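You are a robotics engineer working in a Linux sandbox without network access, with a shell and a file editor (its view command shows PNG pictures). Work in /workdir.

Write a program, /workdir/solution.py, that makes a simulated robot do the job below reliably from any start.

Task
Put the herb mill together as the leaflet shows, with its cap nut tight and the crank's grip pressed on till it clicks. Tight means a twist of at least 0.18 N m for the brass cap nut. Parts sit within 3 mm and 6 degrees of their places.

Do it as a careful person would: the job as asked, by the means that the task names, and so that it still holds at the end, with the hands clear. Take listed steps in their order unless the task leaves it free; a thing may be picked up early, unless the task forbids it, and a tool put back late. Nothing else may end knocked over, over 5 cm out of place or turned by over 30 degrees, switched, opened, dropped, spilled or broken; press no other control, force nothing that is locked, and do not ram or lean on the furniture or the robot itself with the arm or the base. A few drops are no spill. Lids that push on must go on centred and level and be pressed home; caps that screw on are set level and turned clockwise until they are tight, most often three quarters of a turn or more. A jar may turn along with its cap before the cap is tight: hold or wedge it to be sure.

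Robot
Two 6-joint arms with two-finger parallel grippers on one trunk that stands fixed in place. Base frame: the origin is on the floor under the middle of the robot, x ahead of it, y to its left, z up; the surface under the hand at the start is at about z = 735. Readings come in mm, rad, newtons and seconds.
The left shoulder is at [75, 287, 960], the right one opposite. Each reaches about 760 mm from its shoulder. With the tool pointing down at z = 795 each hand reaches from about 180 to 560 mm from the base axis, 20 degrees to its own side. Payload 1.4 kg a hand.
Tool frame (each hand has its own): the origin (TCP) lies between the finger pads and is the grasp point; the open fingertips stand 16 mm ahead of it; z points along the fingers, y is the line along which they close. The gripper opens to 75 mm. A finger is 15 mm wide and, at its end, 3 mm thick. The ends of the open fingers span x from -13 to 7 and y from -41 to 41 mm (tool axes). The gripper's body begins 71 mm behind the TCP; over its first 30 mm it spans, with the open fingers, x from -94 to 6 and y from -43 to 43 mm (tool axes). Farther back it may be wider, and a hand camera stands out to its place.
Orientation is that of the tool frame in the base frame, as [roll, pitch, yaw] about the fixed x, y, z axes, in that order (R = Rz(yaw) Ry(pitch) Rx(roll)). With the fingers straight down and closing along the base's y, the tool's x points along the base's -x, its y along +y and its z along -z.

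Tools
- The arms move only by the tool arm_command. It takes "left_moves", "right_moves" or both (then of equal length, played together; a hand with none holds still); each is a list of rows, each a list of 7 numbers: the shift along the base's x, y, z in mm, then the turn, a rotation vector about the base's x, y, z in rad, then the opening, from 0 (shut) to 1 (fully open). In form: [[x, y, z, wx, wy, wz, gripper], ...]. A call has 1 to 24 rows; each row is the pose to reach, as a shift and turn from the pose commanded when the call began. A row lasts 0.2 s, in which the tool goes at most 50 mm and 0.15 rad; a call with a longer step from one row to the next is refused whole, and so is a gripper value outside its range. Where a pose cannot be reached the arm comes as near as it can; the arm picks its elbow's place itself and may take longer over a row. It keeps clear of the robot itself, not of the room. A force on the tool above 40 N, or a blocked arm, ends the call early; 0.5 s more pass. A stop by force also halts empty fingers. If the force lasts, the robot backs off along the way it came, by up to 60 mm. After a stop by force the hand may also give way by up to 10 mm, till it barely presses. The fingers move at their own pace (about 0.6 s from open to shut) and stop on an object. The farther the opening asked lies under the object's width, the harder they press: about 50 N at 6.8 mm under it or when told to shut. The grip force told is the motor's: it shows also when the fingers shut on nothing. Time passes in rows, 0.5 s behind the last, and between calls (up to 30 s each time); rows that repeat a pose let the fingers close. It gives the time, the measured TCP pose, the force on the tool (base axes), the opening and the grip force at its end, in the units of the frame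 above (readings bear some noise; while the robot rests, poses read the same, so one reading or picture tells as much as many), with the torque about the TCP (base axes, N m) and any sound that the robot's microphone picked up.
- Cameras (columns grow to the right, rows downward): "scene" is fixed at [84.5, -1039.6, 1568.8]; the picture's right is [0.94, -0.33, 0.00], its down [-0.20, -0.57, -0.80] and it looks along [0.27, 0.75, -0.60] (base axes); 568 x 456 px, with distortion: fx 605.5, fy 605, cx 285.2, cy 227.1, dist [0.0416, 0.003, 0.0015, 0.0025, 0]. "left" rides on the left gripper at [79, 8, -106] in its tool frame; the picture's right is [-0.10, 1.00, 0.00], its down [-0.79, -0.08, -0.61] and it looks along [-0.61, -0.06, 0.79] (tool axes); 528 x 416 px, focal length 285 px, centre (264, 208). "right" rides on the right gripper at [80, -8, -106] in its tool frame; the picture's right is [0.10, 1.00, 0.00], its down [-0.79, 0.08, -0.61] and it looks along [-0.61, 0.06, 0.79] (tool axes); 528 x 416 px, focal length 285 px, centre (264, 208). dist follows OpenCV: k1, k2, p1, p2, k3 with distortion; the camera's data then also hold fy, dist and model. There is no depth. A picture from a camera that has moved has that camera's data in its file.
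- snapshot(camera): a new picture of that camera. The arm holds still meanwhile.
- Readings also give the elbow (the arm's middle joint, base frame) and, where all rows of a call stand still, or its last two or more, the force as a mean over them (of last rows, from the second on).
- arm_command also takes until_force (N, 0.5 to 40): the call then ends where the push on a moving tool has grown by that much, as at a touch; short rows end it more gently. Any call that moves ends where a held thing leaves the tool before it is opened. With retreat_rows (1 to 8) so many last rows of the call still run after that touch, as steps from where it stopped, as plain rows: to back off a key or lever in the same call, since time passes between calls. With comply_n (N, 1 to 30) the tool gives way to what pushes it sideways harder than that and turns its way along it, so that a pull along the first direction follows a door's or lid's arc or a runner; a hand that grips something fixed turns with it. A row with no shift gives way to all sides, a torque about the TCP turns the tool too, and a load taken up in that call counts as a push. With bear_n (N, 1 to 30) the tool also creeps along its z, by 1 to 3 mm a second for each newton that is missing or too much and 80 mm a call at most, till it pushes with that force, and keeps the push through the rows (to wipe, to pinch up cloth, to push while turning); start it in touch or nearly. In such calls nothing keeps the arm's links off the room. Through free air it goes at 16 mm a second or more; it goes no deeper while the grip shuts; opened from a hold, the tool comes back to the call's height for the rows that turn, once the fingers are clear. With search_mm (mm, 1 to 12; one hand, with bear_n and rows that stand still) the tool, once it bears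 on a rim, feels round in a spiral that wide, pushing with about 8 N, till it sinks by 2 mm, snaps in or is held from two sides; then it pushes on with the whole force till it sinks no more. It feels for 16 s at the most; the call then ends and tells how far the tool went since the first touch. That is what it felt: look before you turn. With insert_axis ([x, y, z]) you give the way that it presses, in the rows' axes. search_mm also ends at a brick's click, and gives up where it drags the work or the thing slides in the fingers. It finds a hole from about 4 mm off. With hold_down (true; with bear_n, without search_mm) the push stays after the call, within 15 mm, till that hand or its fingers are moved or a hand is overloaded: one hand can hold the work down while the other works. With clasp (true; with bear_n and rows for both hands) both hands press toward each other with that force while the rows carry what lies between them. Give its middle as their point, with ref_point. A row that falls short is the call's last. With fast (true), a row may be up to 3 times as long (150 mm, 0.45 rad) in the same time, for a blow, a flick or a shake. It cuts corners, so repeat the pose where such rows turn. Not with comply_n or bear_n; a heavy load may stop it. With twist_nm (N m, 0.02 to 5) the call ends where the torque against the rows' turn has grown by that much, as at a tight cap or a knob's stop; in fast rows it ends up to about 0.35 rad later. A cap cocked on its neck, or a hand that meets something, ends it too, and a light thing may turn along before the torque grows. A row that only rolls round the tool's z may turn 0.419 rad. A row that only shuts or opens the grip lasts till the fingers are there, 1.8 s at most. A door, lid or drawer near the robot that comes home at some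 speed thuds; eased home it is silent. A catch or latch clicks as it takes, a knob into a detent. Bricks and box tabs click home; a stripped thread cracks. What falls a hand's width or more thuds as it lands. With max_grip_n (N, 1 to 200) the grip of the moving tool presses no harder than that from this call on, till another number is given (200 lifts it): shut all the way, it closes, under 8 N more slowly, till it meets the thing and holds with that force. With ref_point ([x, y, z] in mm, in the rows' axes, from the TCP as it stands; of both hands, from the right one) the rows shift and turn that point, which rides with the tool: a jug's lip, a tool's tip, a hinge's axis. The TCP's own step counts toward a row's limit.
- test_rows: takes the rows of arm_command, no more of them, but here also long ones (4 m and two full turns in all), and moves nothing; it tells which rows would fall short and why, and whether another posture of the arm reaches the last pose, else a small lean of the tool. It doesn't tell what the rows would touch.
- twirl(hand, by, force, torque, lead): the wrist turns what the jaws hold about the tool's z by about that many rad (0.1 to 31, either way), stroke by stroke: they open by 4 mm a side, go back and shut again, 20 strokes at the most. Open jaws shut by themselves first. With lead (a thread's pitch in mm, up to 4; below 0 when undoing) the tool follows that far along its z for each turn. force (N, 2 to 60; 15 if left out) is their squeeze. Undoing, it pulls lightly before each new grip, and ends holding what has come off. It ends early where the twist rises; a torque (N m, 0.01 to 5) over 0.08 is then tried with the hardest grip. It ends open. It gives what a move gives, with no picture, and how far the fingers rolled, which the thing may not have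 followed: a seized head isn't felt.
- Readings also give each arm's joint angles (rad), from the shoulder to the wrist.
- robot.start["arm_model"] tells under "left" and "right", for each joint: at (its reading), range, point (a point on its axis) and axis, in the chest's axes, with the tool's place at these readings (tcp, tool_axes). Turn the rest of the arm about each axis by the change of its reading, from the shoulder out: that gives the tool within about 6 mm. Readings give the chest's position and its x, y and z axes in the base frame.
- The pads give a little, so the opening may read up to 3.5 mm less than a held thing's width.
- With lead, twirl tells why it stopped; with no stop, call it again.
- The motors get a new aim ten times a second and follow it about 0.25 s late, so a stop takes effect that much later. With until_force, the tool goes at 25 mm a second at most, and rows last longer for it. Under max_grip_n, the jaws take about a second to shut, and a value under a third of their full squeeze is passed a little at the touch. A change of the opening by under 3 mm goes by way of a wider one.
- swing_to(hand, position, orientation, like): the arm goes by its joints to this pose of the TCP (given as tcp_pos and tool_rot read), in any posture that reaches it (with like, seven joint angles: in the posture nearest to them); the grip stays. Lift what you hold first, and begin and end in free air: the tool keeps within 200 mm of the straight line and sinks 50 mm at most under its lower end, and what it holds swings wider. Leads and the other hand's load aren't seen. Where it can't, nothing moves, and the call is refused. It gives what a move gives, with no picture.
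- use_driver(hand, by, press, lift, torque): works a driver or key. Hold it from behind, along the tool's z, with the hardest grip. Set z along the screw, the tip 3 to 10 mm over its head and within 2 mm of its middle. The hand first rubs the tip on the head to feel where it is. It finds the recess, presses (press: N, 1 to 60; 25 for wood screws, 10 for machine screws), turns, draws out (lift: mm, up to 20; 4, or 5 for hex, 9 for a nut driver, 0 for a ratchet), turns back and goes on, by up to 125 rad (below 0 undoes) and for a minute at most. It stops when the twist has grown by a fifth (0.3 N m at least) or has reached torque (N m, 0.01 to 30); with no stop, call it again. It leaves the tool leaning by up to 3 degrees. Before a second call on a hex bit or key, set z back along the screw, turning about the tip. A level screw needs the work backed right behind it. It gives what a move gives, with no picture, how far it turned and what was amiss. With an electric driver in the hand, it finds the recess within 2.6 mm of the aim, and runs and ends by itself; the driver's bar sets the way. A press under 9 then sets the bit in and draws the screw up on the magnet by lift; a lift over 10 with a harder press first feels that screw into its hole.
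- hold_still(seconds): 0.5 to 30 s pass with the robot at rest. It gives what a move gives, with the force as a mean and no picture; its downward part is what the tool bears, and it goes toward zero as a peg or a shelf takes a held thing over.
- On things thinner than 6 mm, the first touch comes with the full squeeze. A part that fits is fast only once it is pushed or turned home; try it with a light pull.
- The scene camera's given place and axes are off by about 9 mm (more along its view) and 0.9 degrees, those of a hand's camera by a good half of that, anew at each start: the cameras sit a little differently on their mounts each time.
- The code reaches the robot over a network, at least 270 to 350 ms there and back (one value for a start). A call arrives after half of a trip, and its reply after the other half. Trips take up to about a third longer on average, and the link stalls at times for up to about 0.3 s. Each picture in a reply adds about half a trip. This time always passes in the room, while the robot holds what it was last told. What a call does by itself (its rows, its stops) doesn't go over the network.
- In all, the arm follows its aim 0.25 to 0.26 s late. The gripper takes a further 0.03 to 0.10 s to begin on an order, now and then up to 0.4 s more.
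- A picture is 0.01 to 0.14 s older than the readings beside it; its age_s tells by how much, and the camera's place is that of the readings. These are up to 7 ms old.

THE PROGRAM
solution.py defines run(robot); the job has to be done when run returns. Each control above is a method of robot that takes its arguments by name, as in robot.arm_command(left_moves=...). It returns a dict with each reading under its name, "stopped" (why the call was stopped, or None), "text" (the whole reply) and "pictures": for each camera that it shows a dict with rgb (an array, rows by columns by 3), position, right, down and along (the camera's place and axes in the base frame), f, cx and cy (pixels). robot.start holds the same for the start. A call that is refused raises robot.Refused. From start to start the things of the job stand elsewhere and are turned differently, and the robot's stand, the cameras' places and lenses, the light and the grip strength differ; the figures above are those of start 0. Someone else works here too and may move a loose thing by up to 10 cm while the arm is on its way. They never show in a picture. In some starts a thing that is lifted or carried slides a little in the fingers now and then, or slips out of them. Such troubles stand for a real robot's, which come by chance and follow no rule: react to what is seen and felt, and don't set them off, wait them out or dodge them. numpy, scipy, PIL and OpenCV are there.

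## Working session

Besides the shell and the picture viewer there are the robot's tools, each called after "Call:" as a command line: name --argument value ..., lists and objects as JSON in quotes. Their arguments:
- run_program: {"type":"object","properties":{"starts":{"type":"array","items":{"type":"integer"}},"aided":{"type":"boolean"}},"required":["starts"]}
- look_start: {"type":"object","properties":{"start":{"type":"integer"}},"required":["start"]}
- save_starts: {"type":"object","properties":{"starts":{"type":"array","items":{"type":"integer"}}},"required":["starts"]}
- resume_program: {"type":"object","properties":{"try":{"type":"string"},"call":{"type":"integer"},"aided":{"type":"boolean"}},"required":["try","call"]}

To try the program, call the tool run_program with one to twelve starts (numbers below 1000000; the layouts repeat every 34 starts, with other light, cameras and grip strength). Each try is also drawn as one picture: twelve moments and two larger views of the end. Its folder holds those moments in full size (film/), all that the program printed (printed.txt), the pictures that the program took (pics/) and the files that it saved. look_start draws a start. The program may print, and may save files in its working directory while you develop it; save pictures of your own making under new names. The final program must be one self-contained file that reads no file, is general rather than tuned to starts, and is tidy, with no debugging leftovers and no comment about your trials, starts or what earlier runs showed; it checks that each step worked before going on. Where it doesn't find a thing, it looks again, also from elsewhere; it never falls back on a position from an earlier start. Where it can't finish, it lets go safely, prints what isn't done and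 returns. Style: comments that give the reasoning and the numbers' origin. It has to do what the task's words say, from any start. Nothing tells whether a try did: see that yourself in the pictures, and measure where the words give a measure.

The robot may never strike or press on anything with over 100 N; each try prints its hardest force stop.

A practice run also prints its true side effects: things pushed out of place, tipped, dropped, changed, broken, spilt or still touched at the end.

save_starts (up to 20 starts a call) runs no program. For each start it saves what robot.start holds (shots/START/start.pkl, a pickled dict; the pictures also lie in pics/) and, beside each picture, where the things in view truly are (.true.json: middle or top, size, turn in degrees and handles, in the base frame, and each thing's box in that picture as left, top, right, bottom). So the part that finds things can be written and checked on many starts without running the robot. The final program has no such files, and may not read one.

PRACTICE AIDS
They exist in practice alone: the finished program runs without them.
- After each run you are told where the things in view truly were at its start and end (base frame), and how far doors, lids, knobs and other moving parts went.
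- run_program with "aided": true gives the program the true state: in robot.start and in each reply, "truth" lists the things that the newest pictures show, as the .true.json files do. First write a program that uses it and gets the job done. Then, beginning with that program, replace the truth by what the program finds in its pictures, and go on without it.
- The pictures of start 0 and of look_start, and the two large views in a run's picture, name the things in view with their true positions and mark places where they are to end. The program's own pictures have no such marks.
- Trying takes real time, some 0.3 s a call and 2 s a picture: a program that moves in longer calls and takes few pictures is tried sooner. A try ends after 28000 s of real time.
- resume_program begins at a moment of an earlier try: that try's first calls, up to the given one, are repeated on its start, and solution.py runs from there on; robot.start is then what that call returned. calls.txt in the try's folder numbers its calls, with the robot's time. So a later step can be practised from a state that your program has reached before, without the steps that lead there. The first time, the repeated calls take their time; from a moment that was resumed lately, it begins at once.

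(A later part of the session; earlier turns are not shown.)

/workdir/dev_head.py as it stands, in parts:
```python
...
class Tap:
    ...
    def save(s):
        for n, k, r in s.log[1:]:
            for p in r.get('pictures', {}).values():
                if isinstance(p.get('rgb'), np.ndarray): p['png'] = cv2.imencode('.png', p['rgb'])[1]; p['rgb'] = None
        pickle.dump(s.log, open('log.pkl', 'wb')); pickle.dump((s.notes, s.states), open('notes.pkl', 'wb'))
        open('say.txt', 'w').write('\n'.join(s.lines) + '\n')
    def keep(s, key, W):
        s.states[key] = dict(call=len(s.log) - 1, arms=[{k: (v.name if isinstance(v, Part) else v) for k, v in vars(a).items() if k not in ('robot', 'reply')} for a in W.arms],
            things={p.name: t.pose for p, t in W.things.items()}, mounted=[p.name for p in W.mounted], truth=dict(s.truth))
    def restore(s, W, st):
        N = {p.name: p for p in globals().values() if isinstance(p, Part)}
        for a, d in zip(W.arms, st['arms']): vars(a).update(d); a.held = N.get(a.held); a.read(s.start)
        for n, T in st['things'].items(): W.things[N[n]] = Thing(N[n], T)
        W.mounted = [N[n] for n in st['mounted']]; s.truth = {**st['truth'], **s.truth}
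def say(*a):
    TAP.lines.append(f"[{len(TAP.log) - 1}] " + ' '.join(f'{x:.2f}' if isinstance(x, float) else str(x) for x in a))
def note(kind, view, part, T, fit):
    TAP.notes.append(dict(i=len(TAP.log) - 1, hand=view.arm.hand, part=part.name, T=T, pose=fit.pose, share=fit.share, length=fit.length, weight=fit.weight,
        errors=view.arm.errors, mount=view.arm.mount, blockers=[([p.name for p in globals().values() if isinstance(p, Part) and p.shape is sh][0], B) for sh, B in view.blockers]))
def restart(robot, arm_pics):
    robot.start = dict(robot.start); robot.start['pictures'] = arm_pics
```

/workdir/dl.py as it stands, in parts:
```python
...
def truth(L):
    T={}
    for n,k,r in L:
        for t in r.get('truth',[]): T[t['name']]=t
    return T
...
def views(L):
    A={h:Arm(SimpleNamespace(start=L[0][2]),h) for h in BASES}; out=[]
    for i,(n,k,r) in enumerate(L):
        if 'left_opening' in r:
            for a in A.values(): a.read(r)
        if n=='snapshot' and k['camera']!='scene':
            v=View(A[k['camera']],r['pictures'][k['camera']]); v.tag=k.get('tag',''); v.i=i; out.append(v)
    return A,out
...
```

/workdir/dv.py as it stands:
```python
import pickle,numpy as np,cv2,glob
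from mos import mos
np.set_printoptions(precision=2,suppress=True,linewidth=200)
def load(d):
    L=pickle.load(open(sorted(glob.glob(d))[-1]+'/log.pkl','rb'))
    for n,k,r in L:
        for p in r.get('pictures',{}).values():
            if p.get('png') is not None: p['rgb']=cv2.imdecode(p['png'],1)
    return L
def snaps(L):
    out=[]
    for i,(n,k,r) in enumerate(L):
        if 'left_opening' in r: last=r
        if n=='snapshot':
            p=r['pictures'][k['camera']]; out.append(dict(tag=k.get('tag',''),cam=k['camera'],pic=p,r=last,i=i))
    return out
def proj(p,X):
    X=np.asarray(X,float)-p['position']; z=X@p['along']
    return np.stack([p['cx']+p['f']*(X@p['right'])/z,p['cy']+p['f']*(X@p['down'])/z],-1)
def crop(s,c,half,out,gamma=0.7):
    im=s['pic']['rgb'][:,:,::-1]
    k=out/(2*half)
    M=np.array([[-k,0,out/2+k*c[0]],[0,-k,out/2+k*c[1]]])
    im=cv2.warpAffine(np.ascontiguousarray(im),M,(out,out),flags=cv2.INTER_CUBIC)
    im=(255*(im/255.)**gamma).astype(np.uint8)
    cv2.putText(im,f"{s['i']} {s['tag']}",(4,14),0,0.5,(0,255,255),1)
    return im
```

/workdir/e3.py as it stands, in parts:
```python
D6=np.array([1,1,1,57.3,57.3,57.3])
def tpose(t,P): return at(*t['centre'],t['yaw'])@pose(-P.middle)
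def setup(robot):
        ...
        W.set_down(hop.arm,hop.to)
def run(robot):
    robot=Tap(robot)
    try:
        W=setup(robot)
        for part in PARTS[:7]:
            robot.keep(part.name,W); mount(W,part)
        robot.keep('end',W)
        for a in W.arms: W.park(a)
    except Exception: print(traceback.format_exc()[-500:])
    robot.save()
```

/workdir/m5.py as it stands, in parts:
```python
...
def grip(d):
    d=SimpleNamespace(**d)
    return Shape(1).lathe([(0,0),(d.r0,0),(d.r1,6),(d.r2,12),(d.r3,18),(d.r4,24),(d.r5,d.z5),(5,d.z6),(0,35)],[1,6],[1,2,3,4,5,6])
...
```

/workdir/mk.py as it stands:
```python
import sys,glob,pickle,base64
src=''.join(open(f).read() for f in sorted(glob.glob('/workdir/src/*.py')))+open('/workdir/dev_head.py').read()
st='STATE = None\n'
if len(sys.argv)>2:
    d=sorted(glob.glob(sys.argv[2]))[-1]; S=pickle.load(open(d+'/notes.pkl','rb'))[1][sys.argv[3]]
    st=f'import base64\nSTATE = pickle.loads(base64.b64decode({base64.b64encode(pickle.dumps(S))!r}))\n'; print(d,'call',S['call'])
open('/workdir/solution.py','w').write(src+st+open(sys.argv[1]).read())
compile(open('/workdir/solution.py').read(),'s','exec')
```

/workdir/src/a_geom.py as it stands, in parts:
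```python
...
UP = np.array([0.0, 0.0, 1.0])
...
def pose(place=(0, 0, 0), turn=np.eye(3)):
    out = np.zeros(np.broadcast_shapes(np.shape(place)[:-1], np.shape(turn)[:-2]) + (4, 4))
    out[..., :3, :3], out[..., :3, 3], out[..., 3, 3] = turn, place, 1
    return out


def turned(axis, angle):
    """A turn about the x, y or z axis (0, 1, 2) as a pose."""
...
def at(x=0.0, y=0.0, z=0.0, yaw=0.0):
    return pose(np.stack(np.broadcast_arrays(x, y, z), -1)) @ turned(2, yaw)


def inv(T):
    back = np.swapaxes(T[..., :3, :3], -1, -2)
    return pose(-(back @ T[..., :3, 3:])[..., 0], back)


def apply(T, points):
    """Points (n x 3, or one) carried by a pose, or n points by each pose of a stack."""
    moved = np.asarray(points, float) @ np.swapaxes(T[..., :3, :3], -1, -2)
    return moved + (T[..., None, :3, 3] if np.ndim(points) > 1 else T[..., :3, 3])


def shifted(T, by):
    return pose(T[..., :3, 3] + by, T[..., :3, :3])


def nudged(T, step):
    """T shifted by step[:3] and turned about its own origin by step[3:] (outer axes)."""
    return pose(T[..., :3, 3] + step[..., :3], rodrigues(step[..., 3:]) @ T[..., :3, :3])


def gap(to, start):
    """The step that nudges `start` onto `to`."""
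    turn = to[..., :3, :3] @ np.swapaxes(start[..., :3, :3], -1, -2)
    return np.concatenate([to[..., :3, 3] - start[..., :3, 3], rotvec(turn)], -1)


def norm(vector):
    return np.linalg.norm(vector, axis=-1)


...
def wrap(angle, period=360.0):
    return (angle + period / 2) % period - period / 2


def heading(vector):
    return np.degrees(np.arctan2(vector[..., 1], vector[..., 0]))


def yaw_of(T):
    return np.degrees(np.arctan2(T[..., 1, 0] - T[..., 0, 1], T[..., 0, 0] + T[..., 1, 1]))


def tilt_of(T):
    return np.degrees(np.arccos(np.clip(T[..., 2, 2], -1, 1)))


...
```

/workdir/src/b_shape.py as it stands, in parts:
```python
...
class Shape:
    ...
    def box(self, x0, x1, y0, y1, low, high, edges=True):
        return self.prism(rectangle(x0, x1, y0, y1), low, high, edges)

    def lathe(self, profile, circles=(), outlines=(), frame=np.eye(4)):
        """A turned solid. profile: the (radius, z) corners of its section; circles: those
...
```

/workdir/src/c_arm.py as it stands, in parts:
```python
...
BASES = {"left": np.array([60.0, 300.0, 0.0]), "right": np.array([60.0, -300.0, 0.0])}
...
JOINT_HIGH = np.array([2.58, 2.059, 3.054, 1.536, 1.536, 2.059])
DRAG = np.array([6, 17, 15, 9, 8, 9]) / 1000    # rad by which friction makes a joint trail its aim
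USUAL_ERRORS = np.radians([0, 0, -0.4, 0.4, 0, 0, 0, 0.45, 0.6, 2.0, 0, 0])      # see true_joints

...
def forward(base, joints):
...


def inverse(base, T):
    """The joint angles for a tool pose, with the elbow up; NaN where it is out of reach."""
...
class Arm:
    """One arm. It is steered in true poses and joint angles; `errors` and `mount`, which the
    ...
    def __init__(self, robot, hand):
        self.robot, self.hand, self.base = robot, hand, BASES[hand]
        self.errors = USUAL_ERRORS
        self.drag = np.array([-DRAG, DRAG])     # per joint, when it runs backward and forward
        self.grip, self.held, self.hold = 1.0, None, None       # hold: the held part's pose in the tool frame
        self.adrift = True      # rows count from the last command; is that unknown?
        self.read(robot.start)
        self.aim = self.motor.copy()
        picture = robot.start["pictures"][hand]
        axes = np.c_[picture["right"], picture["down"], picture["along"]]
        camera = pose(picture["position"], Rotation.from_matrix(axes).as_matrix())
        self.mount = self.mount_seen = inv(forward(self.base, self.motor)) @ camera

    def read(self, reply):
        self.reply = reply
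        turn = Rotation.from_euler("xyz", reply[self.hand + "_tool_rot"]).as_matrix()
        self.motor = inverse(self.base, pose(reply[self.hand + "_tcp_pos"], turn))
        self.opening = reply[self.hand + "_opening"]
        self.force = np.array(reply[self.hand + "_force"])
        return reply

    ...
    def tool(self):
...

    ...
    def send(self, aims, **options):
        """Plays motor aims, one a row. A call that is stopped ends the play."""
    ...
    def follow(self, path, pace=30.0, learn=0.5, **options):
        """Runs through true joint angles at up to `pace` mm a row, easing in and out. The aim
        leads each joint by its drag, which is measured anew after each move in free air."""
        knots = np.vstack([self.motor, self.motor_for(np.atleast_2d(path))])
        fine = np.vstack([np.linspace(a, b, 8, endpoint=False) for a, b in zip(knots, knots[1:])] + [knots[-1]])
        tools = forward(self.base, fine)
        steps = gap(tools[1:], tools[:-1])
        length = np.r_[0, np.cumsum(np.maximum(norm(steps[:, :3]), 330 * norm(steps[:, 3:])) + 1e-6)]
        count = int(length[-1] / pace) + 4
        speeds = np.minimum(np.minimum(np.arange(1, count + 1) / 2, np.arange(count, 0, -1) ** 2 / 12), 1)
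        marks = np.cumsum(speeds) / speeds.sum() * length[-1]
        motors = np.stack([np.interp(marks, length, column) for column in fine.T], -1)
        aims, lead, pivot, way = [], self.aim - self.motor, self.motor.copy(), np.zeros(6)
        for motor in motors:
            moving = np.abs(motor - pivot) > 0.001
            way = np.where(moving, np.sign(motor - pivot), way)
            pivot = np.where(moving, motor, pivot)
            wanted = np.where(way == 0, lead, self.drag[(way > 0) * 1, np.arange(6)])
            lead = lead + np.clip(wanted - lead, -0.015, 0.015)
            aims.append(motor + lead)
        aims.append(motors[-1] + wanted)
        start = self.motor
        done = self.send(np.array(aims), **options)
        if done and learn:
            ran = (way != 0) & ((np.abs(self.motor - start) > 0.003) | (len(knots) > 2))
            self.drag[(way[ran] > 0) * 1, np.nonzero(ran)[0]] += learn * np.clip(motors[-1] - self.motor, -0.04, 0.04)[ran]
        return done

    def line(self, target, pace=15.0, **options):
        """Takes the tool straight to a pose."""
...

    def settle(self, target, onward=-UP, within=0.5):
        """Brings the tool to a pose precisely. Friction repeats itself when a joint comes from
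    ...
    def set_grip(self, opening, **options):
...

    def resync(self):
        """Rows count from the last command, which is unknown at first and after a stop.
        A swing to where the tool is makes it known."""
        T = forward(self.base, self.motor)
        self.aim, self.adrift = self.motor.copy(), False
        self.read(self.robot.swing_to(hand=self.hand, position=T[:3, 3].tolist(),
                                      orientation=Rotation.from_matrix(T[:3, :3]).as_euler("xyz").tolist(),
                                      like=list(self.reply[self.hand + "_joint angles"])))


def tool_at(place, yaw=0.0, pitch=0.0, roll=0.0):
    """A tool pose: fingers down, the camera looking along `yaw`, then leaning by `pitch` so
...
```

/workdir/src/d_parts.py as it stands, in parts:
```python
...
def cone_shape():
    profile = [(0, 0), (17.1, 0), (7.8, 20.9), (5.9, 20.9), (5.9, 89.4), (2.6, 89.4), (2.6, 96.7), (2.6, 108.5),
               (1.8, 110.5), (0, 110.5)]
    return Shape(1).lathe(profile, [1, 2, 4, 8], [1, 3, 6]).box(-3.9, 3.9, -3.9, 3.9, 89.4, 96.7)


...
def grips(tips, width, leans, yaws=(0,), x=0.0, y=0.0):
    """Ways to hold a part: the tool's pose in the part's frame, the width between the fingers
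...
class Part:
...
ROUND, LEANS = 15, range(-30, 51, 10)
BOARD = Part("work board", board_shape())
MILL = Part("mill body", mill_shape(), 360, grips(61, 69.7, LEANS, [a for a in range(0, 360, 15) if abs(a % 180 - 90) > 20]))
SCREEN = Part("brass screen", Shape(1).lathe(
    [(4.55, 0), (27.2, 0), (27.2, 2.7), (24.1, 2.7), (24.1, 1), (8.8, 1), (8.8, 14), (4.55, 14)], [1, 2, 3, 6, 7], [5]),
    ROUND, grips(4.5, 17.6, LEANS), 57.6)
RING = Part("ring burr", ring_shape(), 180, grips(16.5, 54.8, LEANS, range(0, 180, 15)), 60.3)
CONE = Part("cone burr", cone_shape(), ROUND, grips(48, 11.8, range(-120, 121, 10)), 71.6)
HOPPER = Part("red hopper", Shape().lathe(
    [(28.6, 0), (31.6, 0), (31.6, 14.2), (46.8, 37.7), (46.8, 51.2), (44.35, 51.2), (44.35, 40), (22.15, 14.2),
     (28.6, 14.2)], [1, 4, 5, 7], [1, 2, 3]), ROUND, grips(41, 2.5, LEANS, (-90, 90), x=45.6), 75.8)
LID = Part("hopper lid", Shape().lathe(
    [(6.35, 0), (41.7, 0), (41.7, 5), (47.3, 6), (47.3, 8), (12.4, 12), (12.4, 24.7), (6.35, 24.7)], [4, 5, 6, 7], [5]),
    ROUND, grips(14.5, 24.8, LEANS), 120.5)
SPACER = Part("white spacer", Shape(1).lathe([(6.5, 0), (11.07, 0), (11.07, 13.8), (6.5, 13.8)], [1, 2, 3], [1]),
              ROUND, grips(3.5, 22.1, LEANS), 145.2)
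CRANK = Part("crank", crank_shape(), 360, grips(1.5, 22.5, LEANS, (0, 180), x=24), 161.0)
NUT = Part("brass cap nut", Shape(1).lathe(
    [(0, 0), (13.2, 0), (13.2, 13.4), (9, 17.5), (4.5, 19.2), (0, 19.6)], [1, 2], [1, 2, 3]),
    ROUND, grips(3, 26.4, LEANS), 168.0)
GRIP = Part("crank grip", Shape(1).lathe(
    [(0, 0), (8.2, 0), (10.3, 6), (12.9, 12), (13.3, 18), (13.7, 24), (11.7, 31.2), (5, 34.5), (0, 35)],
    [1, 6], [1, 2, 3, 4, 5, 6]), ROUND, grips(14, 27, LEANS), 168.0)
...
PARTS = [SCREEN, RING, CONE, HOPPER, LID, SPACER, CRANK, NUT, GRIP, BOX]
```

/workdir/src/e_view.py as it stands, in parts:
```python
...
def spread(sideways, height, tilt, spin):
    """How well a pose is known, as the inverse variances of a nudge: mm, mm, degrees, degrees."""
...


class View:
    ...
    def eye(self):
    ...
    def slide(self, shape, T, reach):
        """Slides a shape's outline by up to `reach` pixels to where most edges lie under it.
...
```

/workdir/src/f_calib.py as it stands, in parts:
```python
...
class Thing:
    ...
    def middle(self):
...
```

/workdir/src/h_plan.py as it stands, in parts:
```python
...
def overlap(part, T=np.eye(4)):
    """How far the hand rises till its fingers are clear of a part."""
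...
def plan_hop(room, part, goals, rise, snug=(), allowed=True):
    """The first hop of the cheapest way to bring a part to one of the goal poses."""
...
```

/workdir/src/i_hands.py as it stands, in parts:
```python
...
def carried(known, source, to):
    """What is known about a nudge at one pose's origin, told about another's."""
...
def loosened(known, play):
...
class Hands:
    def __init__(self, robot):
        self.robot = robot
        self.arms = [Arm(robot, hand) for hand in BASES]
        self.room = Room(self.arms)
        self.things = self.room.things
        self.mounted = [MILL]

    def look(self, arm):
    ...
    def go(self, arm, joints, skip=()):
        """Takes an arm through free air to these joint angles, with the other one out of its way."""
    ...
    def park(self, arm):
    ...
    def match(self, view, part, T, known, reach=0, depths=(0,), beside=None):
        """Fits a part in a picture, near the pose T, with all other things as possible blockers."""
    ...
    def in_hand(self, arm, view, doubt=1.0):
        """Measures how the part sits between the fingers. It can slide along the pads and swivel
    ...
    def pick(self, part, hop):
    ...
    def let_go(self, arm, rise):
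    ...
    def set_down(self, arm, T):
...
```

```bash
cd /workdir && export OPENBLAS_NUM_THREADS=1 && cat > q1.py <<'E'
from dl import *
L=load('runs/012_start21'); A={h:Arm(SimpleNamespace(start=L[0][2]),h) for h in BASES}
print(repr(L[0][2]['pictures']['left']['right'].tolist()),L[0][2]['pictures']['left']['position'].tolist(), L[0][2]['left_tool_rot'])
for i,(n,k,r) in enumerate(L):
    if 'left_opening' in r:
        for a in A.values(): a.read(r)
    if n=='snapshot' and 36<i<145:
        a=A[k['camera']]; p=r['pictures'][a.hand]; C=pose(p['position'],Rotation.from_matrix(np.c_[p['right'],p['down'],p['along']]).as_matrix())
        print(i,a.hand,len(L[i-1][1].get(a.hand+'_moves',[])),gap(C@inv(a.mount),forward(a.base,a.motor))*[1,1,1,1000,1000,1000],p['age_s'])
print(p['right'].tolist())
E
python3 q1.py
```

```text
[0.1078, 0.9942, 0.0013] [188.2, 62.1, 1089.0] [3.141, 0.011, 3.133]
37 left 16 [ 0.36 -0.32 -0.42 -1.65  1.03 -0.12] 0.046
39 left 8 [ 0.7  -0.6  -0.45  0.11  1.84 -0.02] 0.031
42 left 8 [ 0.79 -0.4  -0.41 -0.37  1.77 -0.83] 0.047
45 left 7 [ 0.8  -0.34 -0.48 -1.52  0.6   0.37] 0.032
48 left 4 [ 0.8  -0.48 -0.22 -1.58  0.59 -0.95] 0.017
51 left 9 [ 0.54 -0.26 -0.17 -0.65  1.51 -1.05] 0.037
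55 left 10 [ 0.81 -0.62 -0.12 -0.58 -0.07 -1.24] 0.049
61 left 9 [ 0.79 -0.4  -0.56 -0.81  1.65 -1.56] 0.022
64 left 16 [ 0.64 -0.06 -0.5  -1.91  0.79  0.2 ] 0.045
67 left 7 [ 0.9  -0.57 -0.46 -0.66  0.33  0.55] 0.039
71 right 15 [-1.13  0.2  -0.1  -0.09 -1.33 -0.41] 0.037
73 right 7 [-0.97  0.01  0.2  -1.18 -0.97  0.27] 0.038
76 right 8 [-0.92 -0.07  0.14 -0.91  1.49 -1.02] 0.04
79 right 7 [-0.88  0.28  0.01 -0.11 -0.64  0.87] 0.048
81 right 15 [-0.38 -0.02  0.05  0.04 -0.18 -0.05] 0.045
86 right 9 [-0.82  0.01 -0.07  0.41  0.02  1.49] 0.043
91 right 9 [-0.54  0.1   0.14 -0.32 -0.14 -0.  ] 0.035
93 right 9 [-0.42  0.23  0.21 -0.04 -0.11  0.27] 0.044
95 right 8 [-0.78  0.18  0.04  0.28 -0.21 -0.72] 0.039
97 right 12 [-0.4   0.28  0.09 -0.72  0.06  0.26] 0.039
100 right 7 [-0.31  0.15  0.08 -0.07  0.35 -0.15] 0.03
102 right 10 [-1.47  1.09 -0.21 -0.39  2.04  0.4 ] 0.022
104 right 5 [-1.23  0.88 -0.07  0.87 -0.05 -0.95] 0.026
108 right 8 [-1.87  0.58  0.07 -1.11 -0.18  0.46] 0.033
111 right 7 [-1.42  1.16  0.17  0.6  -1.06 -2.17] 0.044
114 right 11 [ 1.78  1.24  0.17  0.42 -0.36  1.02] 0.022
119 right 9 [ 1.9   1.39 -0.03  1.33  0.11  0.2 ] 0.024
125 right 9 [ 1.55  1.13  0.29  1.7   0.44 -1.11] 0.03
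129 right 9 [ 1.34  1.24  0.46  0.65 -0.17 -0.4 ] 0.038
132 right 7 [ 1.69  1.37  0.24  1.99 -0.53 -0.11] 0.02
136 right 10 [1.33 0.86 0.08 1.38 0.09 0.15] 0.042
141 right 9 [ 1.75  1.4   0.2   1.49  0.39 -0.61] 0.047
143 right 11 [ 1.69  0.97  0.13  1.34 -0.76 -0.11] 0.016
[-0.9587, 0.283, -0.0273]
```

```bash
cd /workdir && export OPENBLAS_NUM_THREADS=1 && python3 - <<'E'
s=open('e3.py').read()
s=s[:s.index('GATES=')]+'''
def run(robot):
    robot=Tap(robot)
    try:
        W=setup(robot); M=W.things[MILL]
        for a,pitch in zip(W.arms[::-1],(0,30)):
            T=tool_at(M.pose[:3,3]+[0,0,150],heading(M.pose[:3,3]-a.base),pitch)@at(z=0); T=shifted(T,-0*UP); j0=inverse(a.base,T); W.go(a,j0)
            def lk(tag):
                v=W.look(a); robot.log[-1][1]['tag']=tag; f=W.match(v,MILL,M.pose,spread(5,5,3,3),15)
            for rep in range(2):
              for k in range(6):
                for s in (1,-1):
                    e=np.eye(6)[k]; a.follow([j0+0.03*s*e,j0],8,0); lk((pitch,k,-s))
            for k in (0,4):
                e=np.eye(6)[k]; a.follow([j0+0.03*e,j0],8,0); lk((pitch,'sweep',k))
                for n in range(8): a.send(np.array([a.aim+0.005*e]*2)); lk((pitch,'sweep',k))
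            W.park(a)
    except Exception: print(traceback.format_exc()[-500:])
    robot.save()
'''
open('e4.py','w').write(s)
E
python3 mk.py e4.py
```

```text
(no output)
```

Call:
run_program --starts '[21]' --aided true

```text
start 21: the program ran to its end; ended at 314 s after 207 calls; force stops 0; side effects: none; picture: runs/013_start21/film.png
truly, at the start (base frame, mm): mill body middle [414.0, -121.0, 786.0], turned -5.0 degrees; brass screen middle [285.0, 280.0, 751.0], turned -94.0 degrees; ring burr middle [279.0, 59.0, 759.0], turned 160.0 degrees; cone burr middle [251.0, -42.0, 799.0], turned -48.0 degrees; red hopper middle [475.0, 62.0, 769.0], turned -25.0 degrees; hopper lid middle [424.0, -266.0, 756.0], turned -90.0 degrees; white spacer middle [472.0, 202.0, 751.0], turned 47.0 degrees; crank middle [306.0, -362.0, 757.0], turned -11.0 degrees; catch box middle [248.0, -247.0, 763.0], turned -162.0 degrees; brass cap nut middle [327.0, -464.0, 754.0], turned -45.0 degrees; crank grip middle [535.0, -299.0, 753.0], turned 156.0 degrees; mill work board middle [349.0, -96.0, 745.0], turned -90.0 degrees
truly, at the end (base frame, mm): mill body middle [414.0, -121.0, 786.0], turned -5.0 degrees; ring burr middle [279.0, 59.0, 759.0], turned 160.0 degrees; cone burr middle [251.0, -42.0, 799.0], turned -48.0 degrees; red hopper middle [475.0, 62.0, 769.0], turned -25.0 degrees; hopper lid middle [424.0, -266.0, 756.0], turned -90.0 degrees; white spacer middle [472.0, 202.0, 751.0], turned 47.0 degrees; crank middle [306.0, -362.0, 757.0], turned -11.0 degrees; catch box middle [248.0, -247.0, 763.0], turned -162.0 degrees; brass cap nut middle [327.0, -464.0, 754.0], turned -45.0 degrees; crank grip middle [535.0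, -299.0, 753.0], turned 156.0 degrees; mill work board middle [349.0, -96.0, 745.0], turned -90.0 degrees; door lever middle [-61.0, 572.0, 1021.0], turned to -0.0 degrees (shut 0.0, open 40.0)
truly, parts that move: door lever turns from 0 (shut) to 40 (open) degrees: -0 at the start, -0 to -0 on the way, -0 at the end
```

```bash
cd /workdir && export OPENBLAS_NUM_THREADS=1 && cat > q3.py <<'E'
from dl import *
d='runs/013_start21'; L=load(d); N,_=pickle.load(open(d+'/notes.pkl','rb')); A={h:Arm(SimpleNamespace(start=L[0][2]),h) for h in BASES}
N={n['i']:n for n in N}; R=[]
for i,(n,k,r) in enumerate(L):
    if 'left_opening' in r:
        for a in A.values(): a.read(r)
    if i in N:
        a=A[k['camera']]; a.errors=N[i]['errors']; tool=a.tool
        R.append((k['tag'],a,inv(N[i]['pose'])@tool,a.joints,N[i]['share'],N[i]['pose']))
for pitch in (0,30):
    S=[x for x in R if x[0][0]==pitch]; M=S[0][5]; M=nudged(M,np.mean([gap(x[5],M) for x in S],0))
    for tag,a,rel,j,sh,_ in S:
        print(tag,((inverse(a.base,M@rel)-j)*1000).round(1),gap(M@rel,forward(a.base,j))[:3].round(1),'motor',((j-S[0][3])*1000).round(0),round(float(sh),2))
E
python3 q3.py
```

```text
(0, 0, -1) [2.7 0.2 0.5 0.4 1.2 1.6] [-0.6  0.7 -0.2] motor [0. 0. 0. 0. 0. 0.] 0.92
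(0, 0, 1) [-2.9  1.8 -1.5  0.5  1.1  1.1] [ 0.7 -1.1 -0.3] motor [ -1.  -2.   9. -16.   6.  10.] 0.88
(0, 1, -1) [-3.6  1.5 -1.8  0.1  0.8 -0.3] [ 1.  -1.2 -0.2] motor [ 5.  5.  1. -4.  0.  3.] 0.92
(0, 1, 1) [ 1.7 -2.9  2.  -0.2 -0.7  1.3] [-0.7  0.6  0.7] motor [ -1.  -7.  -1. -17.   4.   9.] 0.94
(0, 2, -1) [-3.1  2.  -4.4  4.  -1.5 -0.6] [ 0.5 -0.8  0.3] motor [ 5.  2.  4. -3.  7.  5.] 0.91
(0, 2, 1) [ 3.1 -0.   0.6  0.1  2.4 -0.5] [-0.5  0.6 -0.1] motor [ -2.   1.   8. -21.  -2.   5.] 0.91
(0, 3, -1) [-3.2 -1.3  3.  -0.8 -1.4 -1.5] [ 0.  -1.2 -0.2] motor [ 4.  1. -7. -8.  6. 13.] 0.94
(0, 3, 1) [ 2.9  0.8 -1.2  0.1  2.2 -0.2] [-0.1  0.8 -0.1] motor [ -3.  -1.   8. -12.  -4.   4.] 0.91
(0, 4, -1) [-3.1  0.2  0.3  0.2  1.1 -1.1] [ 0.5 -1.4 -0.1] motor [ 4. -1. -4. -4.  3.  9.] 0.92
(0, 4, 1) [ 3.3  0.2 -0.3  1.4 -0.5  0.7] [-0.9  1.2  0.1] motor [ -3.  -1.   3. -14.  -2.  -1.] 0.91
(0, 5, -1) [-1.1 -1.3  2.2 -2.1 -0.6  0.9] [ 0.1 -0.3 -0.1] motor [ 4.  1.  2. -2.  5.  6.] 0.93
(0, 5, 1) [ 2.1  0.1 -0.4  1.7  0.  -2.4] [-0.6  0.5  0.1] motor [ -0.  -1.   6. -13.   0.   9.] 0.93
(0, 0, -1) [ 2.6 -0.   1.2 -0.6 -0.8  0.9] [-0.7  1.  -0.3] motor [ 0. -1. -3. -2.  5. -2.] 0.9
(0, 0, 1) [-3.2 -1.3  1.4 -0.1  2.4  0.8] [ 0.5 -1.6  0.2] motor [  0.  -1.   5. -17.  -4.  10.] 0.92
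(0, 1, -1) [-3.   0.9  0.7 -1.7 -0.8 -0.7] [ 0.6 -0.9 -0.6] motor [ 4. 12. -8.  1.  7.  4.] 0.9
(0, 1, 1) [ 2.1 -2.4  1.5 -0.1  1.  -0.8] [-0.5  0.5  0.6] motor [ -2.  -3.   5. -16.  -3.  13.] 0.92
(0, 2, -1) [-2.1 -0.1 -0.5 -0.4  0.7 -0.1] [ 0.6 -0.8  0.1] motor [ 3.  3.  1. -2.  1.  1.] 0.88
(0, 2, 1) [-3.1  1.  -0.8  0.9 -1.5 -0.9] [ 0.4 -0.9 -0.2] motor [  4.  -0.   5. -19.   8.  11.] 0.93
(0, 3, -1) [2.6 0.2 0.  1.  1.6 2.3] [-0.6  0.7 -0. ] motor [-2.  1. -9. -8. -2.  1.] 0.93
(0, 3, 1) [-2.8 -0.2  0.5 -2.7 -0.8 -0.8] [ 0.9 -0.7 -0.2] motor [ 4.  1.  5. -7.  7. 11.] 0.91
(0, 4, -1) [ 3.2 -0.5  1.7 -0.6  2.   0.6] [-0.7  0.8 -0.2] motor [ -2.  -1.  -3. -17.   4.   3.] 0.92
(0, 4, 1) [-1.9 -0.2 -0.  -1.6 -0.3 -0.8] [ 0.7 -0.5  0. ] motor [ 3. -0.  1. -5. -2. 10.] 0.94
(0, 5, -1) [ 2.3 -1.6  1.6 -1.5 -1.4  0.4] [-0.5  1.1  0.2] motor [ -1.  -0.   1. -10.   6.   8.] 0.92
(0, 5, 1) [-3.   1.4 -2.   0.2  0.5 -1.6] [ 0.9 -1.  -0.1] motor [ 4. -2.  4. -2. -2.  8.] 0.91
(0, 'sweep', 0) [ 2.6 -2.9  3.7 -3.  -1.3 -0.7] [-0.6  1.1  0.2] motor [ -0.   1. -10. -12.   5.  -0.] 0.93
(0, 'sweep', 0) [ 0.7 -1.2  1.8 -0.6 -1.4  0. ] [-0.5  0.4  0.1] motor [  1.  -0. -10. -13.   5.  -1.] 0.93
(0, 'sweep', 0) [-0.7 -1.9  2.4 -1.  -1.2  0.4] [-0.2 -0.2  0.2] motor [  3.   0. -10. -13.   5.  -1.] 0.91
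(0, 'sweep', 0) [-4.1 -3.   4.5 -3.  -1.8  0.5] [ 0.3 -1.3  0.1] motor [  6.   0. -11. -12.   5.  -1.] 0.93
(0, 'sweep', 0) [-3.3 -0.6  0.7 -1.  -1.6 -1. ] [ 0.6 -0.9  0. ] motor [  9.  -2.  -9. -14.   5.  -0.] 0.93
(0, 'sweep', 0) [-2.7 -0.4  0.3  1.2  0.6  0.3] [ 0.2 -1.2  0.1] motor [ 16.  -1. -12. -13.   5.  -0.] 0.94
(0, 'sweep', 0) [-2.2  0.3 -0.3  2.1  0.9  1.2] [ 0.1 -1.1  0.1] motor [ 20.  -1. -12. -14.   5.  -1.] 0.95
(0, 'sweep', 0) [-2.7  3.  -3.5  3.2  0.7  0.2] [ 0.5 -1.1 -0.3] motor [ 25.  -3. -10. -14.   6.   0.] 0.91
(0, 'sweep', 0) [-2.8  3.3 -5.3  5.2  0.5 -0.2] [ 0.5 -1.1  0.1] motor [ 30.  -2. -10. -15.   6.  -0.] 0.92
(0, 'sweep', 4) [ 2.7  0.   0.3 -0.4  1.4 -1. ] [-0.3  0.7 -0.1] motor [-0. -1.  6. -3.  3. 12.] 0.93
(0, 'sweep', 4) [ 2.6 -0.5  1.1 -0.8  1.2  0.1] [-0.4  0.7 -0.1] motor [-1. -1.  6. -3.  3. 11.] 0.9
(0, 'sweep', 4) [ 2.7  1.1 -2.7  0.6  1.1  0.8] [0.  1.  0.2] motor [-1. -3.  9.  1.  3. 11.] 0.92
(0, 'sweep', 4) [ 2.4 -0.8  0.4 -1.2 -0.3  0.9] [-0.2  1.   0.2] motor [-1. -1.  6.  3.  5. 11.] 0.9
(0, 'sweep', 4) [ 3.   0.7 -2.2  0.8 -0.  -1.3] [-0.2  1.2  0.2] motor [-2. -3.  8.  1.  5. 12.] 0.9
(0, 'sweep', 4) [ 2.2  2.6 -2.2  1.1 -1.4  0.2] [-0.3  1.1 -0.5] motor [-2. -4.  9. -5. 10. 12.] 0.9
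(0, 'sweep', 4) [ 2.4  0.2 -0.2 -1.4 -1.2  0.2] [-0.2  1.2 -0.1] motor [-3. -2.  7.  1. 15. 11.] 0.89
(0, 'sweep', 4) [ 3.3  0.6 -0.6 -1.3 -0.7  1.6] [-0.3  1.5 -0.2] motor [-3. -2.  7.  2. 15. 11.] 0.89
(0, 'sweep', 4) [ 1.1  1.  -1.9  1.2 -2.4 -0.4] [-0.2  0.8  0.1] motor [-2. -3.  7. -0. 26. 12.] 0.9
(30, 0, -1) [ 2.4  0.8 -2.2  1.1 -1.7 -1.6] [1.3 0.8 0.2] motor [0. 0. 0. 0. 0. 0.] 0.92
(30, 0, 1) [-2.7 -2.7  4.1 -3.3  0.4  1.1] [-1.2 -0.9  0.3] motor [  1.  12. -28.  20.  -7.  -9.] 0.91
(30, 1, -1) [ 1.5 -1.8  5.4 -3.6  0.2 -1.8] [ 0.3  0.7 -0.5] motor [ -4.  22. -11.  -0.  -9.   1.] 0.92
(30, 1, 1) [-2.7 -0.3 -0.2 -0.4  0.1  1.4] [-1.  -1.   0.3] motor [  1.  -0. -25.  12.  -2.  -9.] 0.92
(30, 2, -1) [ 2.9 -1.8  2.3 -1.3  3.   0.2] [0.8 0.8 0.3] motor [ -5.  13. -22.  -2. -11.  -2.] 0.91
(30, 2, 1) [-2.8  1.2 -0.7  0.9 -1.6 -0.5] [-1.1 -0.8 -0.5] motor [ 2.  5. -1. 10. -2. -4.] 0.93
(30, 3, -1) [ 2.   2.6 -5.2  4.2  1.3  0.6] [ 0.8  0.5 -0. ] motor [ -4.   5. -24.  -4. -10.  -9.] 0.92
(30, 3, 1) [-2.5 -0.7  1.4 -0.9 -0.3  0.5] [-1.1 -0.8 -0.1] motor [ 2.  5. -8. -0. -1. -2.] 0.92
(30, 4, -1) [ 1.4  0.7 -1.   0.2  0.3 -1. ] [ 0.6  0.3 -0. ] motor [ -2.   4. -27.  15.  -2.  -6.] 0.92
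(30, 4, 1) [-2.3  0.1 -0.9  1.2 -0.9  0.2] [-0.9 -0.7  0.2] motor [  2.   4. -13.   2.  -8.  -4.] 0.92
(30, 5, -1) [ 2.1 -1.1  2.3 -1.6 -0.3  1.6] [ 0.9  0.9 -0.1] motor [ -3.   5. -30.  18.  -3.  -4.] 0.92
(30, 5, 1) [-3.1 -0.7  1.4 -0.8 -0.8 -1.2] [-1.3 -1.  -0. ] motor [  2.   4. -20.   7. -12.  -2.] 0.91
(30, 0, -1) [ 2.7  3.2 -4.7  3.6  1.1  0.4] [ 1.1  0.8 -0.4] motor [ -1.   0. -11.  -1.  -3.  -7.] 0.92
(30, 0, 1) [-3.5 -0.3  1.   0.5  0.1 -0.4] [-1.7 -1.  -0.2] motor [ -2.   3. -20.   7. -12.   3.] 0.91
(30, 1, -1) [-2.5 -0.4  2.4 -2.2 -1.7  0.2] [-0.9 -0.7 -0.4] motor [ 2. 10. -4. -4. -2. -5.] 0.93
(30, 1, 1) [ 2.9 -0.4 -0.9  0.5  1.3  1. ] [1.2 0.8 0.5] motor [ -4.  -4. -21.   8. -13.  -9.] 0.92
(30, 2, -1) [-2.3 -2.8  3.2 -1.5  1.  -0.8] [-1.3 -0.7  0.5] motor [  1.  10. -28.   3.  -1.  -1.] 0.91
(30, 2, 1) [ 2.3  0.4  0.8 -1.2  1.9  0.5] [ 0.8  0.6 -0.4] motor [ -4.   4.  -9.  13. -10.  -7.] 0.93
(30, 3, -1) [-2.8 -0.3  1.2  0.2 -0.4 -0. ] [-1.3 -0.7 -0.3] motor [  1.   5. -24.   7.  -2.  -1.] 0.91
(30, 3, 1) [ 1.4 -0.7  1.1 -1.   0.8  0.4] [0.5 0.4 0.1] motor [ -4.   5. -17.   9.  -8.  -9.] 0.92
(30, 4, -1) [-2.7  0.7 -1.1  1.3  1.6 -0.5] [-1.4 -1.1 -0.1] motor [  2.   3. -15.   5.  -2.  -0.] 0.93
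(30, 4, 1) [ 1.8 -1.   1.6 -0.9 -1.6  0.7] [0.9 0.9 0. ] motor [ -3.   5. -27.  17.  -6.  -9.] 0.93
(30, 5, -1) [-2.4  1.3 -2.4  1.3 -0.2  1.1] [-0.8 -0.9 -0. ] motor [  2.   2. -15.   3.  -0.  -2.] 0.92
(30, 5, 1) [ 2.  -1.2  3.  -2.6 -0.7 -1.3] [ 0.9  0.8 -0.2] motor [ -2.   3. -17.  12.  -9.  -4.] 0.92
(30, 'sweep', 0) [ 2.3 -0.8  1.5 -0.7 -1.9  0.6] [ 1.2  1.2 -0. ] motor [  1.   5. -30.   7.   1.  -9.] 0.92
(30, 'sweep', 0) [ 1.1 -1.2  2.  -1.2 -2.  -0.3] [0.6 0.7 0.1] motor [  2.   5. -32.   8.   2.  -8.] 0.91
(30, 'sweep', 0) [-0.1  2.9 -5.8  4.5  0.2  0.7] [ 0.  -0.2 -0. ] motor [  3.   1. -24.   0.  -1.  -9.] 0.91
(30, 'sweep', 0) [-2.8 -1.9  3.3 -2.3  0.4  0. ] [-1.3 -0.9  0.1] motor [  6.   6. -39.  11.  -1.  -9.] 0.92
(30, 'sweep', 0) [-2.6  0.1 -1.5  1.5  0.7  0.7] [-1.2 -1.   0.3] motor [  8.   4. -33.   6.  -1. -10.] 0.91
(30, 'sweep', 0) [-2.7 -0.9  1.   0.1  0.6  0.7] [-1.3 -0.9  0.1] motor [ 14.   5. -37.   8.  -1. -10.] 0.9
(30, 'sweep', 0) [-3.3  1.  -2.6  1.6 -1.1 -1.5] [-1.2 -1.3  0.2] motor [ 19.   3. -34.   7.  -0.  -9.] 0.92
(30, 'sweep', 0) [-3.1 -0.2 -0.6  0.6 -0.3  0.1] [-1.2 -1.1  0.3] motor [ 23.   5. -36.   8.  -1. -10.] 0.91
(30, 'sweep', 0) [-2.9 -0.6  0.4 -0.2 -0.6 -0.7] [-1.1 -1.   0.2] motor [ 29.   5. -37.   9.  -1.  -9.] 0.91
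(30, 'sweep', 4) [ 2.8  1.3 -2.7  1.2  2.3 -0. ] [1.1 0.5 0.1] motor [ -2.   2. -24.   5.  -3.  -0.] 0.92
(30, 'sweep', 4) [ 2.6  1.4 -2.6  1.   2.  -0.1] [1.1 0.5 0.1] motor [ -2.   1. -23.   5.  -3.  -1.] 0.91
(30, 'sweep', 4) [ 2.1  1.9 -3.2  1.8 -0.3 -0.4] [ 1.1  0.6 -0.1] motor [ -3.   1. -21.   4.  -1.  -0.] 0.91
(30, 'sweep', 4) [ 2.1  1.8 -3.1  1.7 -0.4 -0.5] [ 1.1  0.6 -0.1] motor [ -3.   0. -20.   3.  -1.  -0.] 0.93
(30, 'sweep', 4) [ 2.2  1.2 -1.9  1.4 -0.9 -0. ] [ 1.1  0.8 -0.1] motor [ -3.   1. -12.  -2.   4.  -0.] 0.92
(30, 'sweep', 4) [ 2.3 -0.9  2.8 -2.7 -0.7 -0. ] [ 1.1  0.9 -0.2] motor [ -3.   2. -15.   1.   6.  -1.] 0.92
(30, 'sweep', 4) [ 2.3 -1.   2.3 -2.  -0.3  0.3] [ 1.   0.9 -0.1] motor [ -3.   2. -14.   0.   6.  -1.] 0.92
(30, 'sweep', 4) [ 1.9  0.7 -1.5  0.9 -0.   0.4] [0.9 0.6 0. ] motor [ -3.   0. -11.  -2.  15.   1.] 0.92
(30, 'sweep', 4) [ 2.6 -0.2  0.6 -1.3 -0.6 -0.7] [1.2 0.8 0. ] motor [ -4.   2. -14.   0.  15.   2.] 0.92
```

```bash
cd /workdir && export OPENBLAS_NUM_THREADS=1 && python3 - <<'E'
p='src/c_arm.py'; s=open(p).read()
s=s.replace('''USUAL_ERRORS =''','''PLAY = 0.0027      # rad to either side, in the first joint, which gravity doesn't hold against its gear
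USUAL_ERRORS =''')
s=s.replace("DRAG = np.array([6, 17, 15, 9, 8, 9])","DRAG = np.array([9, 17, 15, 9, 8, 9])")
s=s.replace('''        self.read(robot.start)
''','''        self.swivel = robot.start[hand + "_joint angles"][0] * np.sign(self.base[1])
        self.read(robot.start)
''')
s=s.replace('''        self.opening = reply[''','''        self.motor[0] = self.swivel = np.clip(self.swivel, self.motor[0] - PLAY, self.motor[0] + PLAY)
        self.opening = reply[''')
s=s.replace('''        start = self.motor
''','''        start = self.motor
        if way[0]:
            self.swivel = motors[:, 0].min() if way[0] > 0 else motors[:, 0].max()
''')
open(p,'w').write(s)

p='src/d_parts.py'; s=open(p).read()
s=s.replace('''    return Shape(1).lathe(profile, [1, 2, 4, 8], [1, 3, 6]).box(-3.9, 3.9, -3.9, 3.9, 89.4, 96.7)''','''    return Shape(1).lathe(profile, [1, 2, 4, 8], [1, 3, 6]).box(-3.9, 3.9, -3.9, 3.9, 89.4, 96.7, False)''')
s=s.replace("grips(41, 2.5, LEANS, (-90, 90), x=45.6), 75.8)","grips(41, 2.5, LEANS, (-90, 90), x=45.6), 78.0)").replace("LEANS), 120.5)","LEANS), 122.7)").replace("LEANS), 145.2)","LEANS), 147.4)")
s=s.replace('''BOARD = Part(''','''SQUARE = Part("square on the shaft", Shape(0.5).box(-3.9, 3.9, -3.9, 3.9, 89.4, 96.7))
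BOARD = Part(''')
open(p,'w').write(s)
p='src/i_hands.py'; s=open(p).read()
s=s.replace("self.mounted = [MILL]","self.mounted = {MILL: np.eye(4)}        # poses in the mill's frame")
open(p,'w').write(s)
p='dev_head.py'; s=open(p).read()
s=s.replace("mounted=[p.name for p in W.mounted]","mounted={p.name: T for p, T in W.mounted.items()}").replace("W.mounted = [N[n] for n in st['mounted']]","W.mounted = {N[n]: T for n, T in st['mounted'].items()}")
s=s.replace("errors=view.arm.errors,","errors=view.arm.errors, motor=view.motor, held=view.arm.held is part,")
s=s[:s.index('def restart')]
open(p,'w').write(s)
s=open('e3.py').read()
s=s[:s.index('GATES=')]
open('e_setup.py','w').write(s)
open('e3.py','w').write(s+'''
# hover, gates, guide
STEPS={SCREEN:(95,[83.6],MILL),RING:(95,[73.6],MILL),CONE:(100,[83.6],MILL),HOPPER:(195,[90],RING),LID:(194,[168.3],CONE),SPACER:(194,[168.3],CONE),CRANK:(194,[168.3],CONE),NUT:(194,[182],CONE),GRIP:(200,[187],CRANK)}
def sight(W,arm,part,first):
    v=W.look(arm); out=[]
    if arm.held: f=W.in_hand(arm,v); out.append(f.share)
    known=spread(4,4,1.5,2) if first else spread(1.5,1.5,0.5,0.5); M=W.things[MILL].pose
    f=W.match(v,MILL,M,known,20 if first else 0); out.append(f.share)
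    if f.share>0.62: M=f.pose; known=known+f.weight
    G=STEPS[part][2]; T=M
    if G is not MILL:
        T=M@at(0,0,G.seat,yaw_of(W.mounted[G]))
        f=W.match(v,G,T,carried(loosened(known,spread(0.6,0.2,0.8,1 if G is not CRANK else 5)),M,T),6); out.append(f.share)
        if f.share>0.4: T=f.pose; W.mounted[G]=nudged(np.eye(4),gap(inv(M)@T,np.eye(4)))
    for Q,local in W.mounted.items(): W.things[Q].pose=M@local
    return T@at(69.7 if part is GRIP else 0,0,-G.seat),np.array(out)*100,v
def square(W,v):
    C=W.things[CONE].pose; S=[]
    v.blockers=[(o.shape,t.pose) for o,t in W.things.items() if o in W.mounted and o not in (MILL,CONE)]
    for a in range(0,90,5): S.append(v.slide(SQUARE.shape,C@turned(2,a),1)[0])
    a=np.argmax(S)*5; say('square',np.array(S)*100,'yaw',wrap(yaw_of(C)+a,90),'truth',wrap(TAP.truth['cone burr']['yaw'],90))
    W.mounted[CONE]=W.mounted[CONE]@turned(2,a); W.things[CONE].pose=C@turned(2,a)
def insert(W,arm,part,to):
    yaw=yaw_of(inv(W.things[MILL].pose)@to); hover,gates,_=STEPS[part]
    W.go(arm,inverse(arm.base,shifted(to,(hover-part.seat)*UP)@inv(arm.hold)))
    def at_height(axis,z):
        M=W.things[MILL].pose
        return pose(apply(axis,[0,0,z]),(M@turned(2,yaw))[:3,:3])
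    axis,sh,v=sight(W,arm,part,True)
    def where(): return (inv(axis)@arm.tool@arm.hold)[:3,3]
    say('hover',where(),sh)
    for k,gate in enumerate(gates):
        if hover-gate>20: arm.settle(at_height(axis,hover-6)@inv(arm.hold),within=1.0); arm.line(at_height(axis,gate+8)@inv(arm.hold),8)
        for n in range(3):
            m=arm.settle(at_height(axis,gate+3)@inv(arm.hold))
            axis,sh,v=sight(W,arm,part,False)
            err=gap(at_height(axis,gate+3),arm.tool@arm.hold)
            say('gate',gate,'settle',m[:3],'err',err*D6,'shares',sh,'axis',(inv(W.things[MILL].pose)@at_height(axis,gate))[:3,3])
            if norm(err[:2])<0.7 and abs(err[2])<2 and norm(err[3:])<0.025: break
        z=part.seat-5
        arm.line(at_height(axis,z)@inv(arm.hold),3,learn=0)
        say('down to',z,'is',where(),'force',arm.force)
        axis,sh,v=sight(W,arm,part,False); say('seen',where(),sh)
        if where()[2]>part.seat+3.5:
            arm.send(np.array([arm.aim]*2),bear_n=8,search_mm=3,insert_axis=[0,0,-1]); arm.aim=arm.motor.copy(); arm.adrift=True
            say('searched',where(),arm.force)
            axis,sh,v=sight(W,arm,part,False); say('seen',where(),sh)
    W.let_go(arm,max(overlap(part),min(35,hover-part.seat)))
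    W.mounted[part]=at(0,0,part.seat,yaw)
    v=W.look(arm); g=W.match(v,MILL,W.things[MILL].pose,spread(2,2,1,1),8); T=g.pose@W.mounted[part]
    f=W.match(v,part,T,spread(1.5,5,3,3),8); rel=inv(g.pose)@f.pose; say('after',rel[:3,3],tilt_of(rel),f.share,g.share,'TRUTH',robot_truth(part))
    for Q,local in W.mounted.items(): W.things[Q].pose=g.pose@local
    if part is SPACER:
        axis,sh,v=sight(W,arm,CRANK,False); square(W,v)
    print(part.name,rel[:3,3],robot_truth(part))
def robot_truth(P):
    t,m=TAP.truth[P.name],TAP.truth['mill body']; return (np.array(t['centre'])-m['centre']+[0,0,MILL.middle[2]-P.middle[2]],t['tilt'])
def mount(W,part):
    W.things[part].pose=tpose(TAP.truth[part.name],part)
    for k in range(4):
        M=W.things[MILL].pose
        goals=[M@at(0,0,part.seat)]
        if part is CRANK: goals=[M@at(0,0,part.seat,yaw_of(W.mounted[CONE])+a) for a in (0,90,180,270)]
        hop=plan_hop(W.room,part,goals,STEPS[part][0]-part.seat,W.mounted)
        say('==',part.name,hop.arm.hand,'lean',hop.grip.lean,'final',hop.final,hop.cost,hop.to[:3,3])
        try: W.pick(part,hop)
        except Trouble as e:
            say('TROUBLE',e); hop.arm.set_grip(60); hop.arm.line(shifted(hop.arm.tool,40*UP)); W.things[part].pose=tpose(TAP.truth[part.name],part); continue
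        if hop.final: return insert(W,hop.arm,part,hop.to)
        W.set_down(hop.arm,hop.to)
def run(robot):
    robot=Tap(robot)
    try:
        W=setup(robot)
        for part in PARTS[:7]:
            robot.keep(part.name,W); mount(W,part)
        for a in W.arms: W.park(a)
        robot.keep('end',W)
    except Exception: print(traceback.format_exc()[-500:])
    robot.save()
''')
E
python3 - <<'E'
import sys; sys.path.insert(0,'/workdir')
from dl import *
L=load('/workdir/runs/013_start21')
for h in BASES: a=Arm(SimpleNamespace(start=L[0][2]),h); print(a.motor,L[0][2][h+'_joint angles'])
E
python3 mk.py e3.py
```

```text
[-0.77  0.3   1.46  1.37 -0.01 -0.77] [0.775, 0.302, 0.0, 1.457, 1.374, 1.578, 0.766]
[ 0.2   0.11  1.69  1.33 -0.01  0.2 ] [0.199, 0.115, 0.0, 1.688, 1.33, 1.562, 0.199]
```

```bash
cd /workdir && export OPENBLAS_NUM_THREADS=1 && python3 - <<'E'
p='src/c_arm.py'; s=open(p).read()
s=s.replace('''        self.swivel = robot.start[hand + "_joint angles"][0] * np.sign(self.base[1])
''','''        self.swivel = 0.0       # the first joint's angle behind its play
''')
s=s.replace('''        self.motor = inverse(self.base, pose(reply[self.hand + "_tcp_pos"], turn))
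''','''        self.reading = pose(reply[self.hand + "_tcp_pos"], turn)
        self.motor = inverse(self.base, self.reading)
''')
s=s.replace("inv(forward(self.base, self.motor)) @ camera","inv(self.reading) @ camera")
s=s.replace('''        T = forward(self.base, self.motor)
        self.aim, self.adrift = self.motor.copy(), False''','''        T = self.reading
        self.aim, self.adrift = inverse(self.base, T), False''')
open(p,'w').write(s)
E
python3 mk.py e3.py
```

```text
(no output)
```

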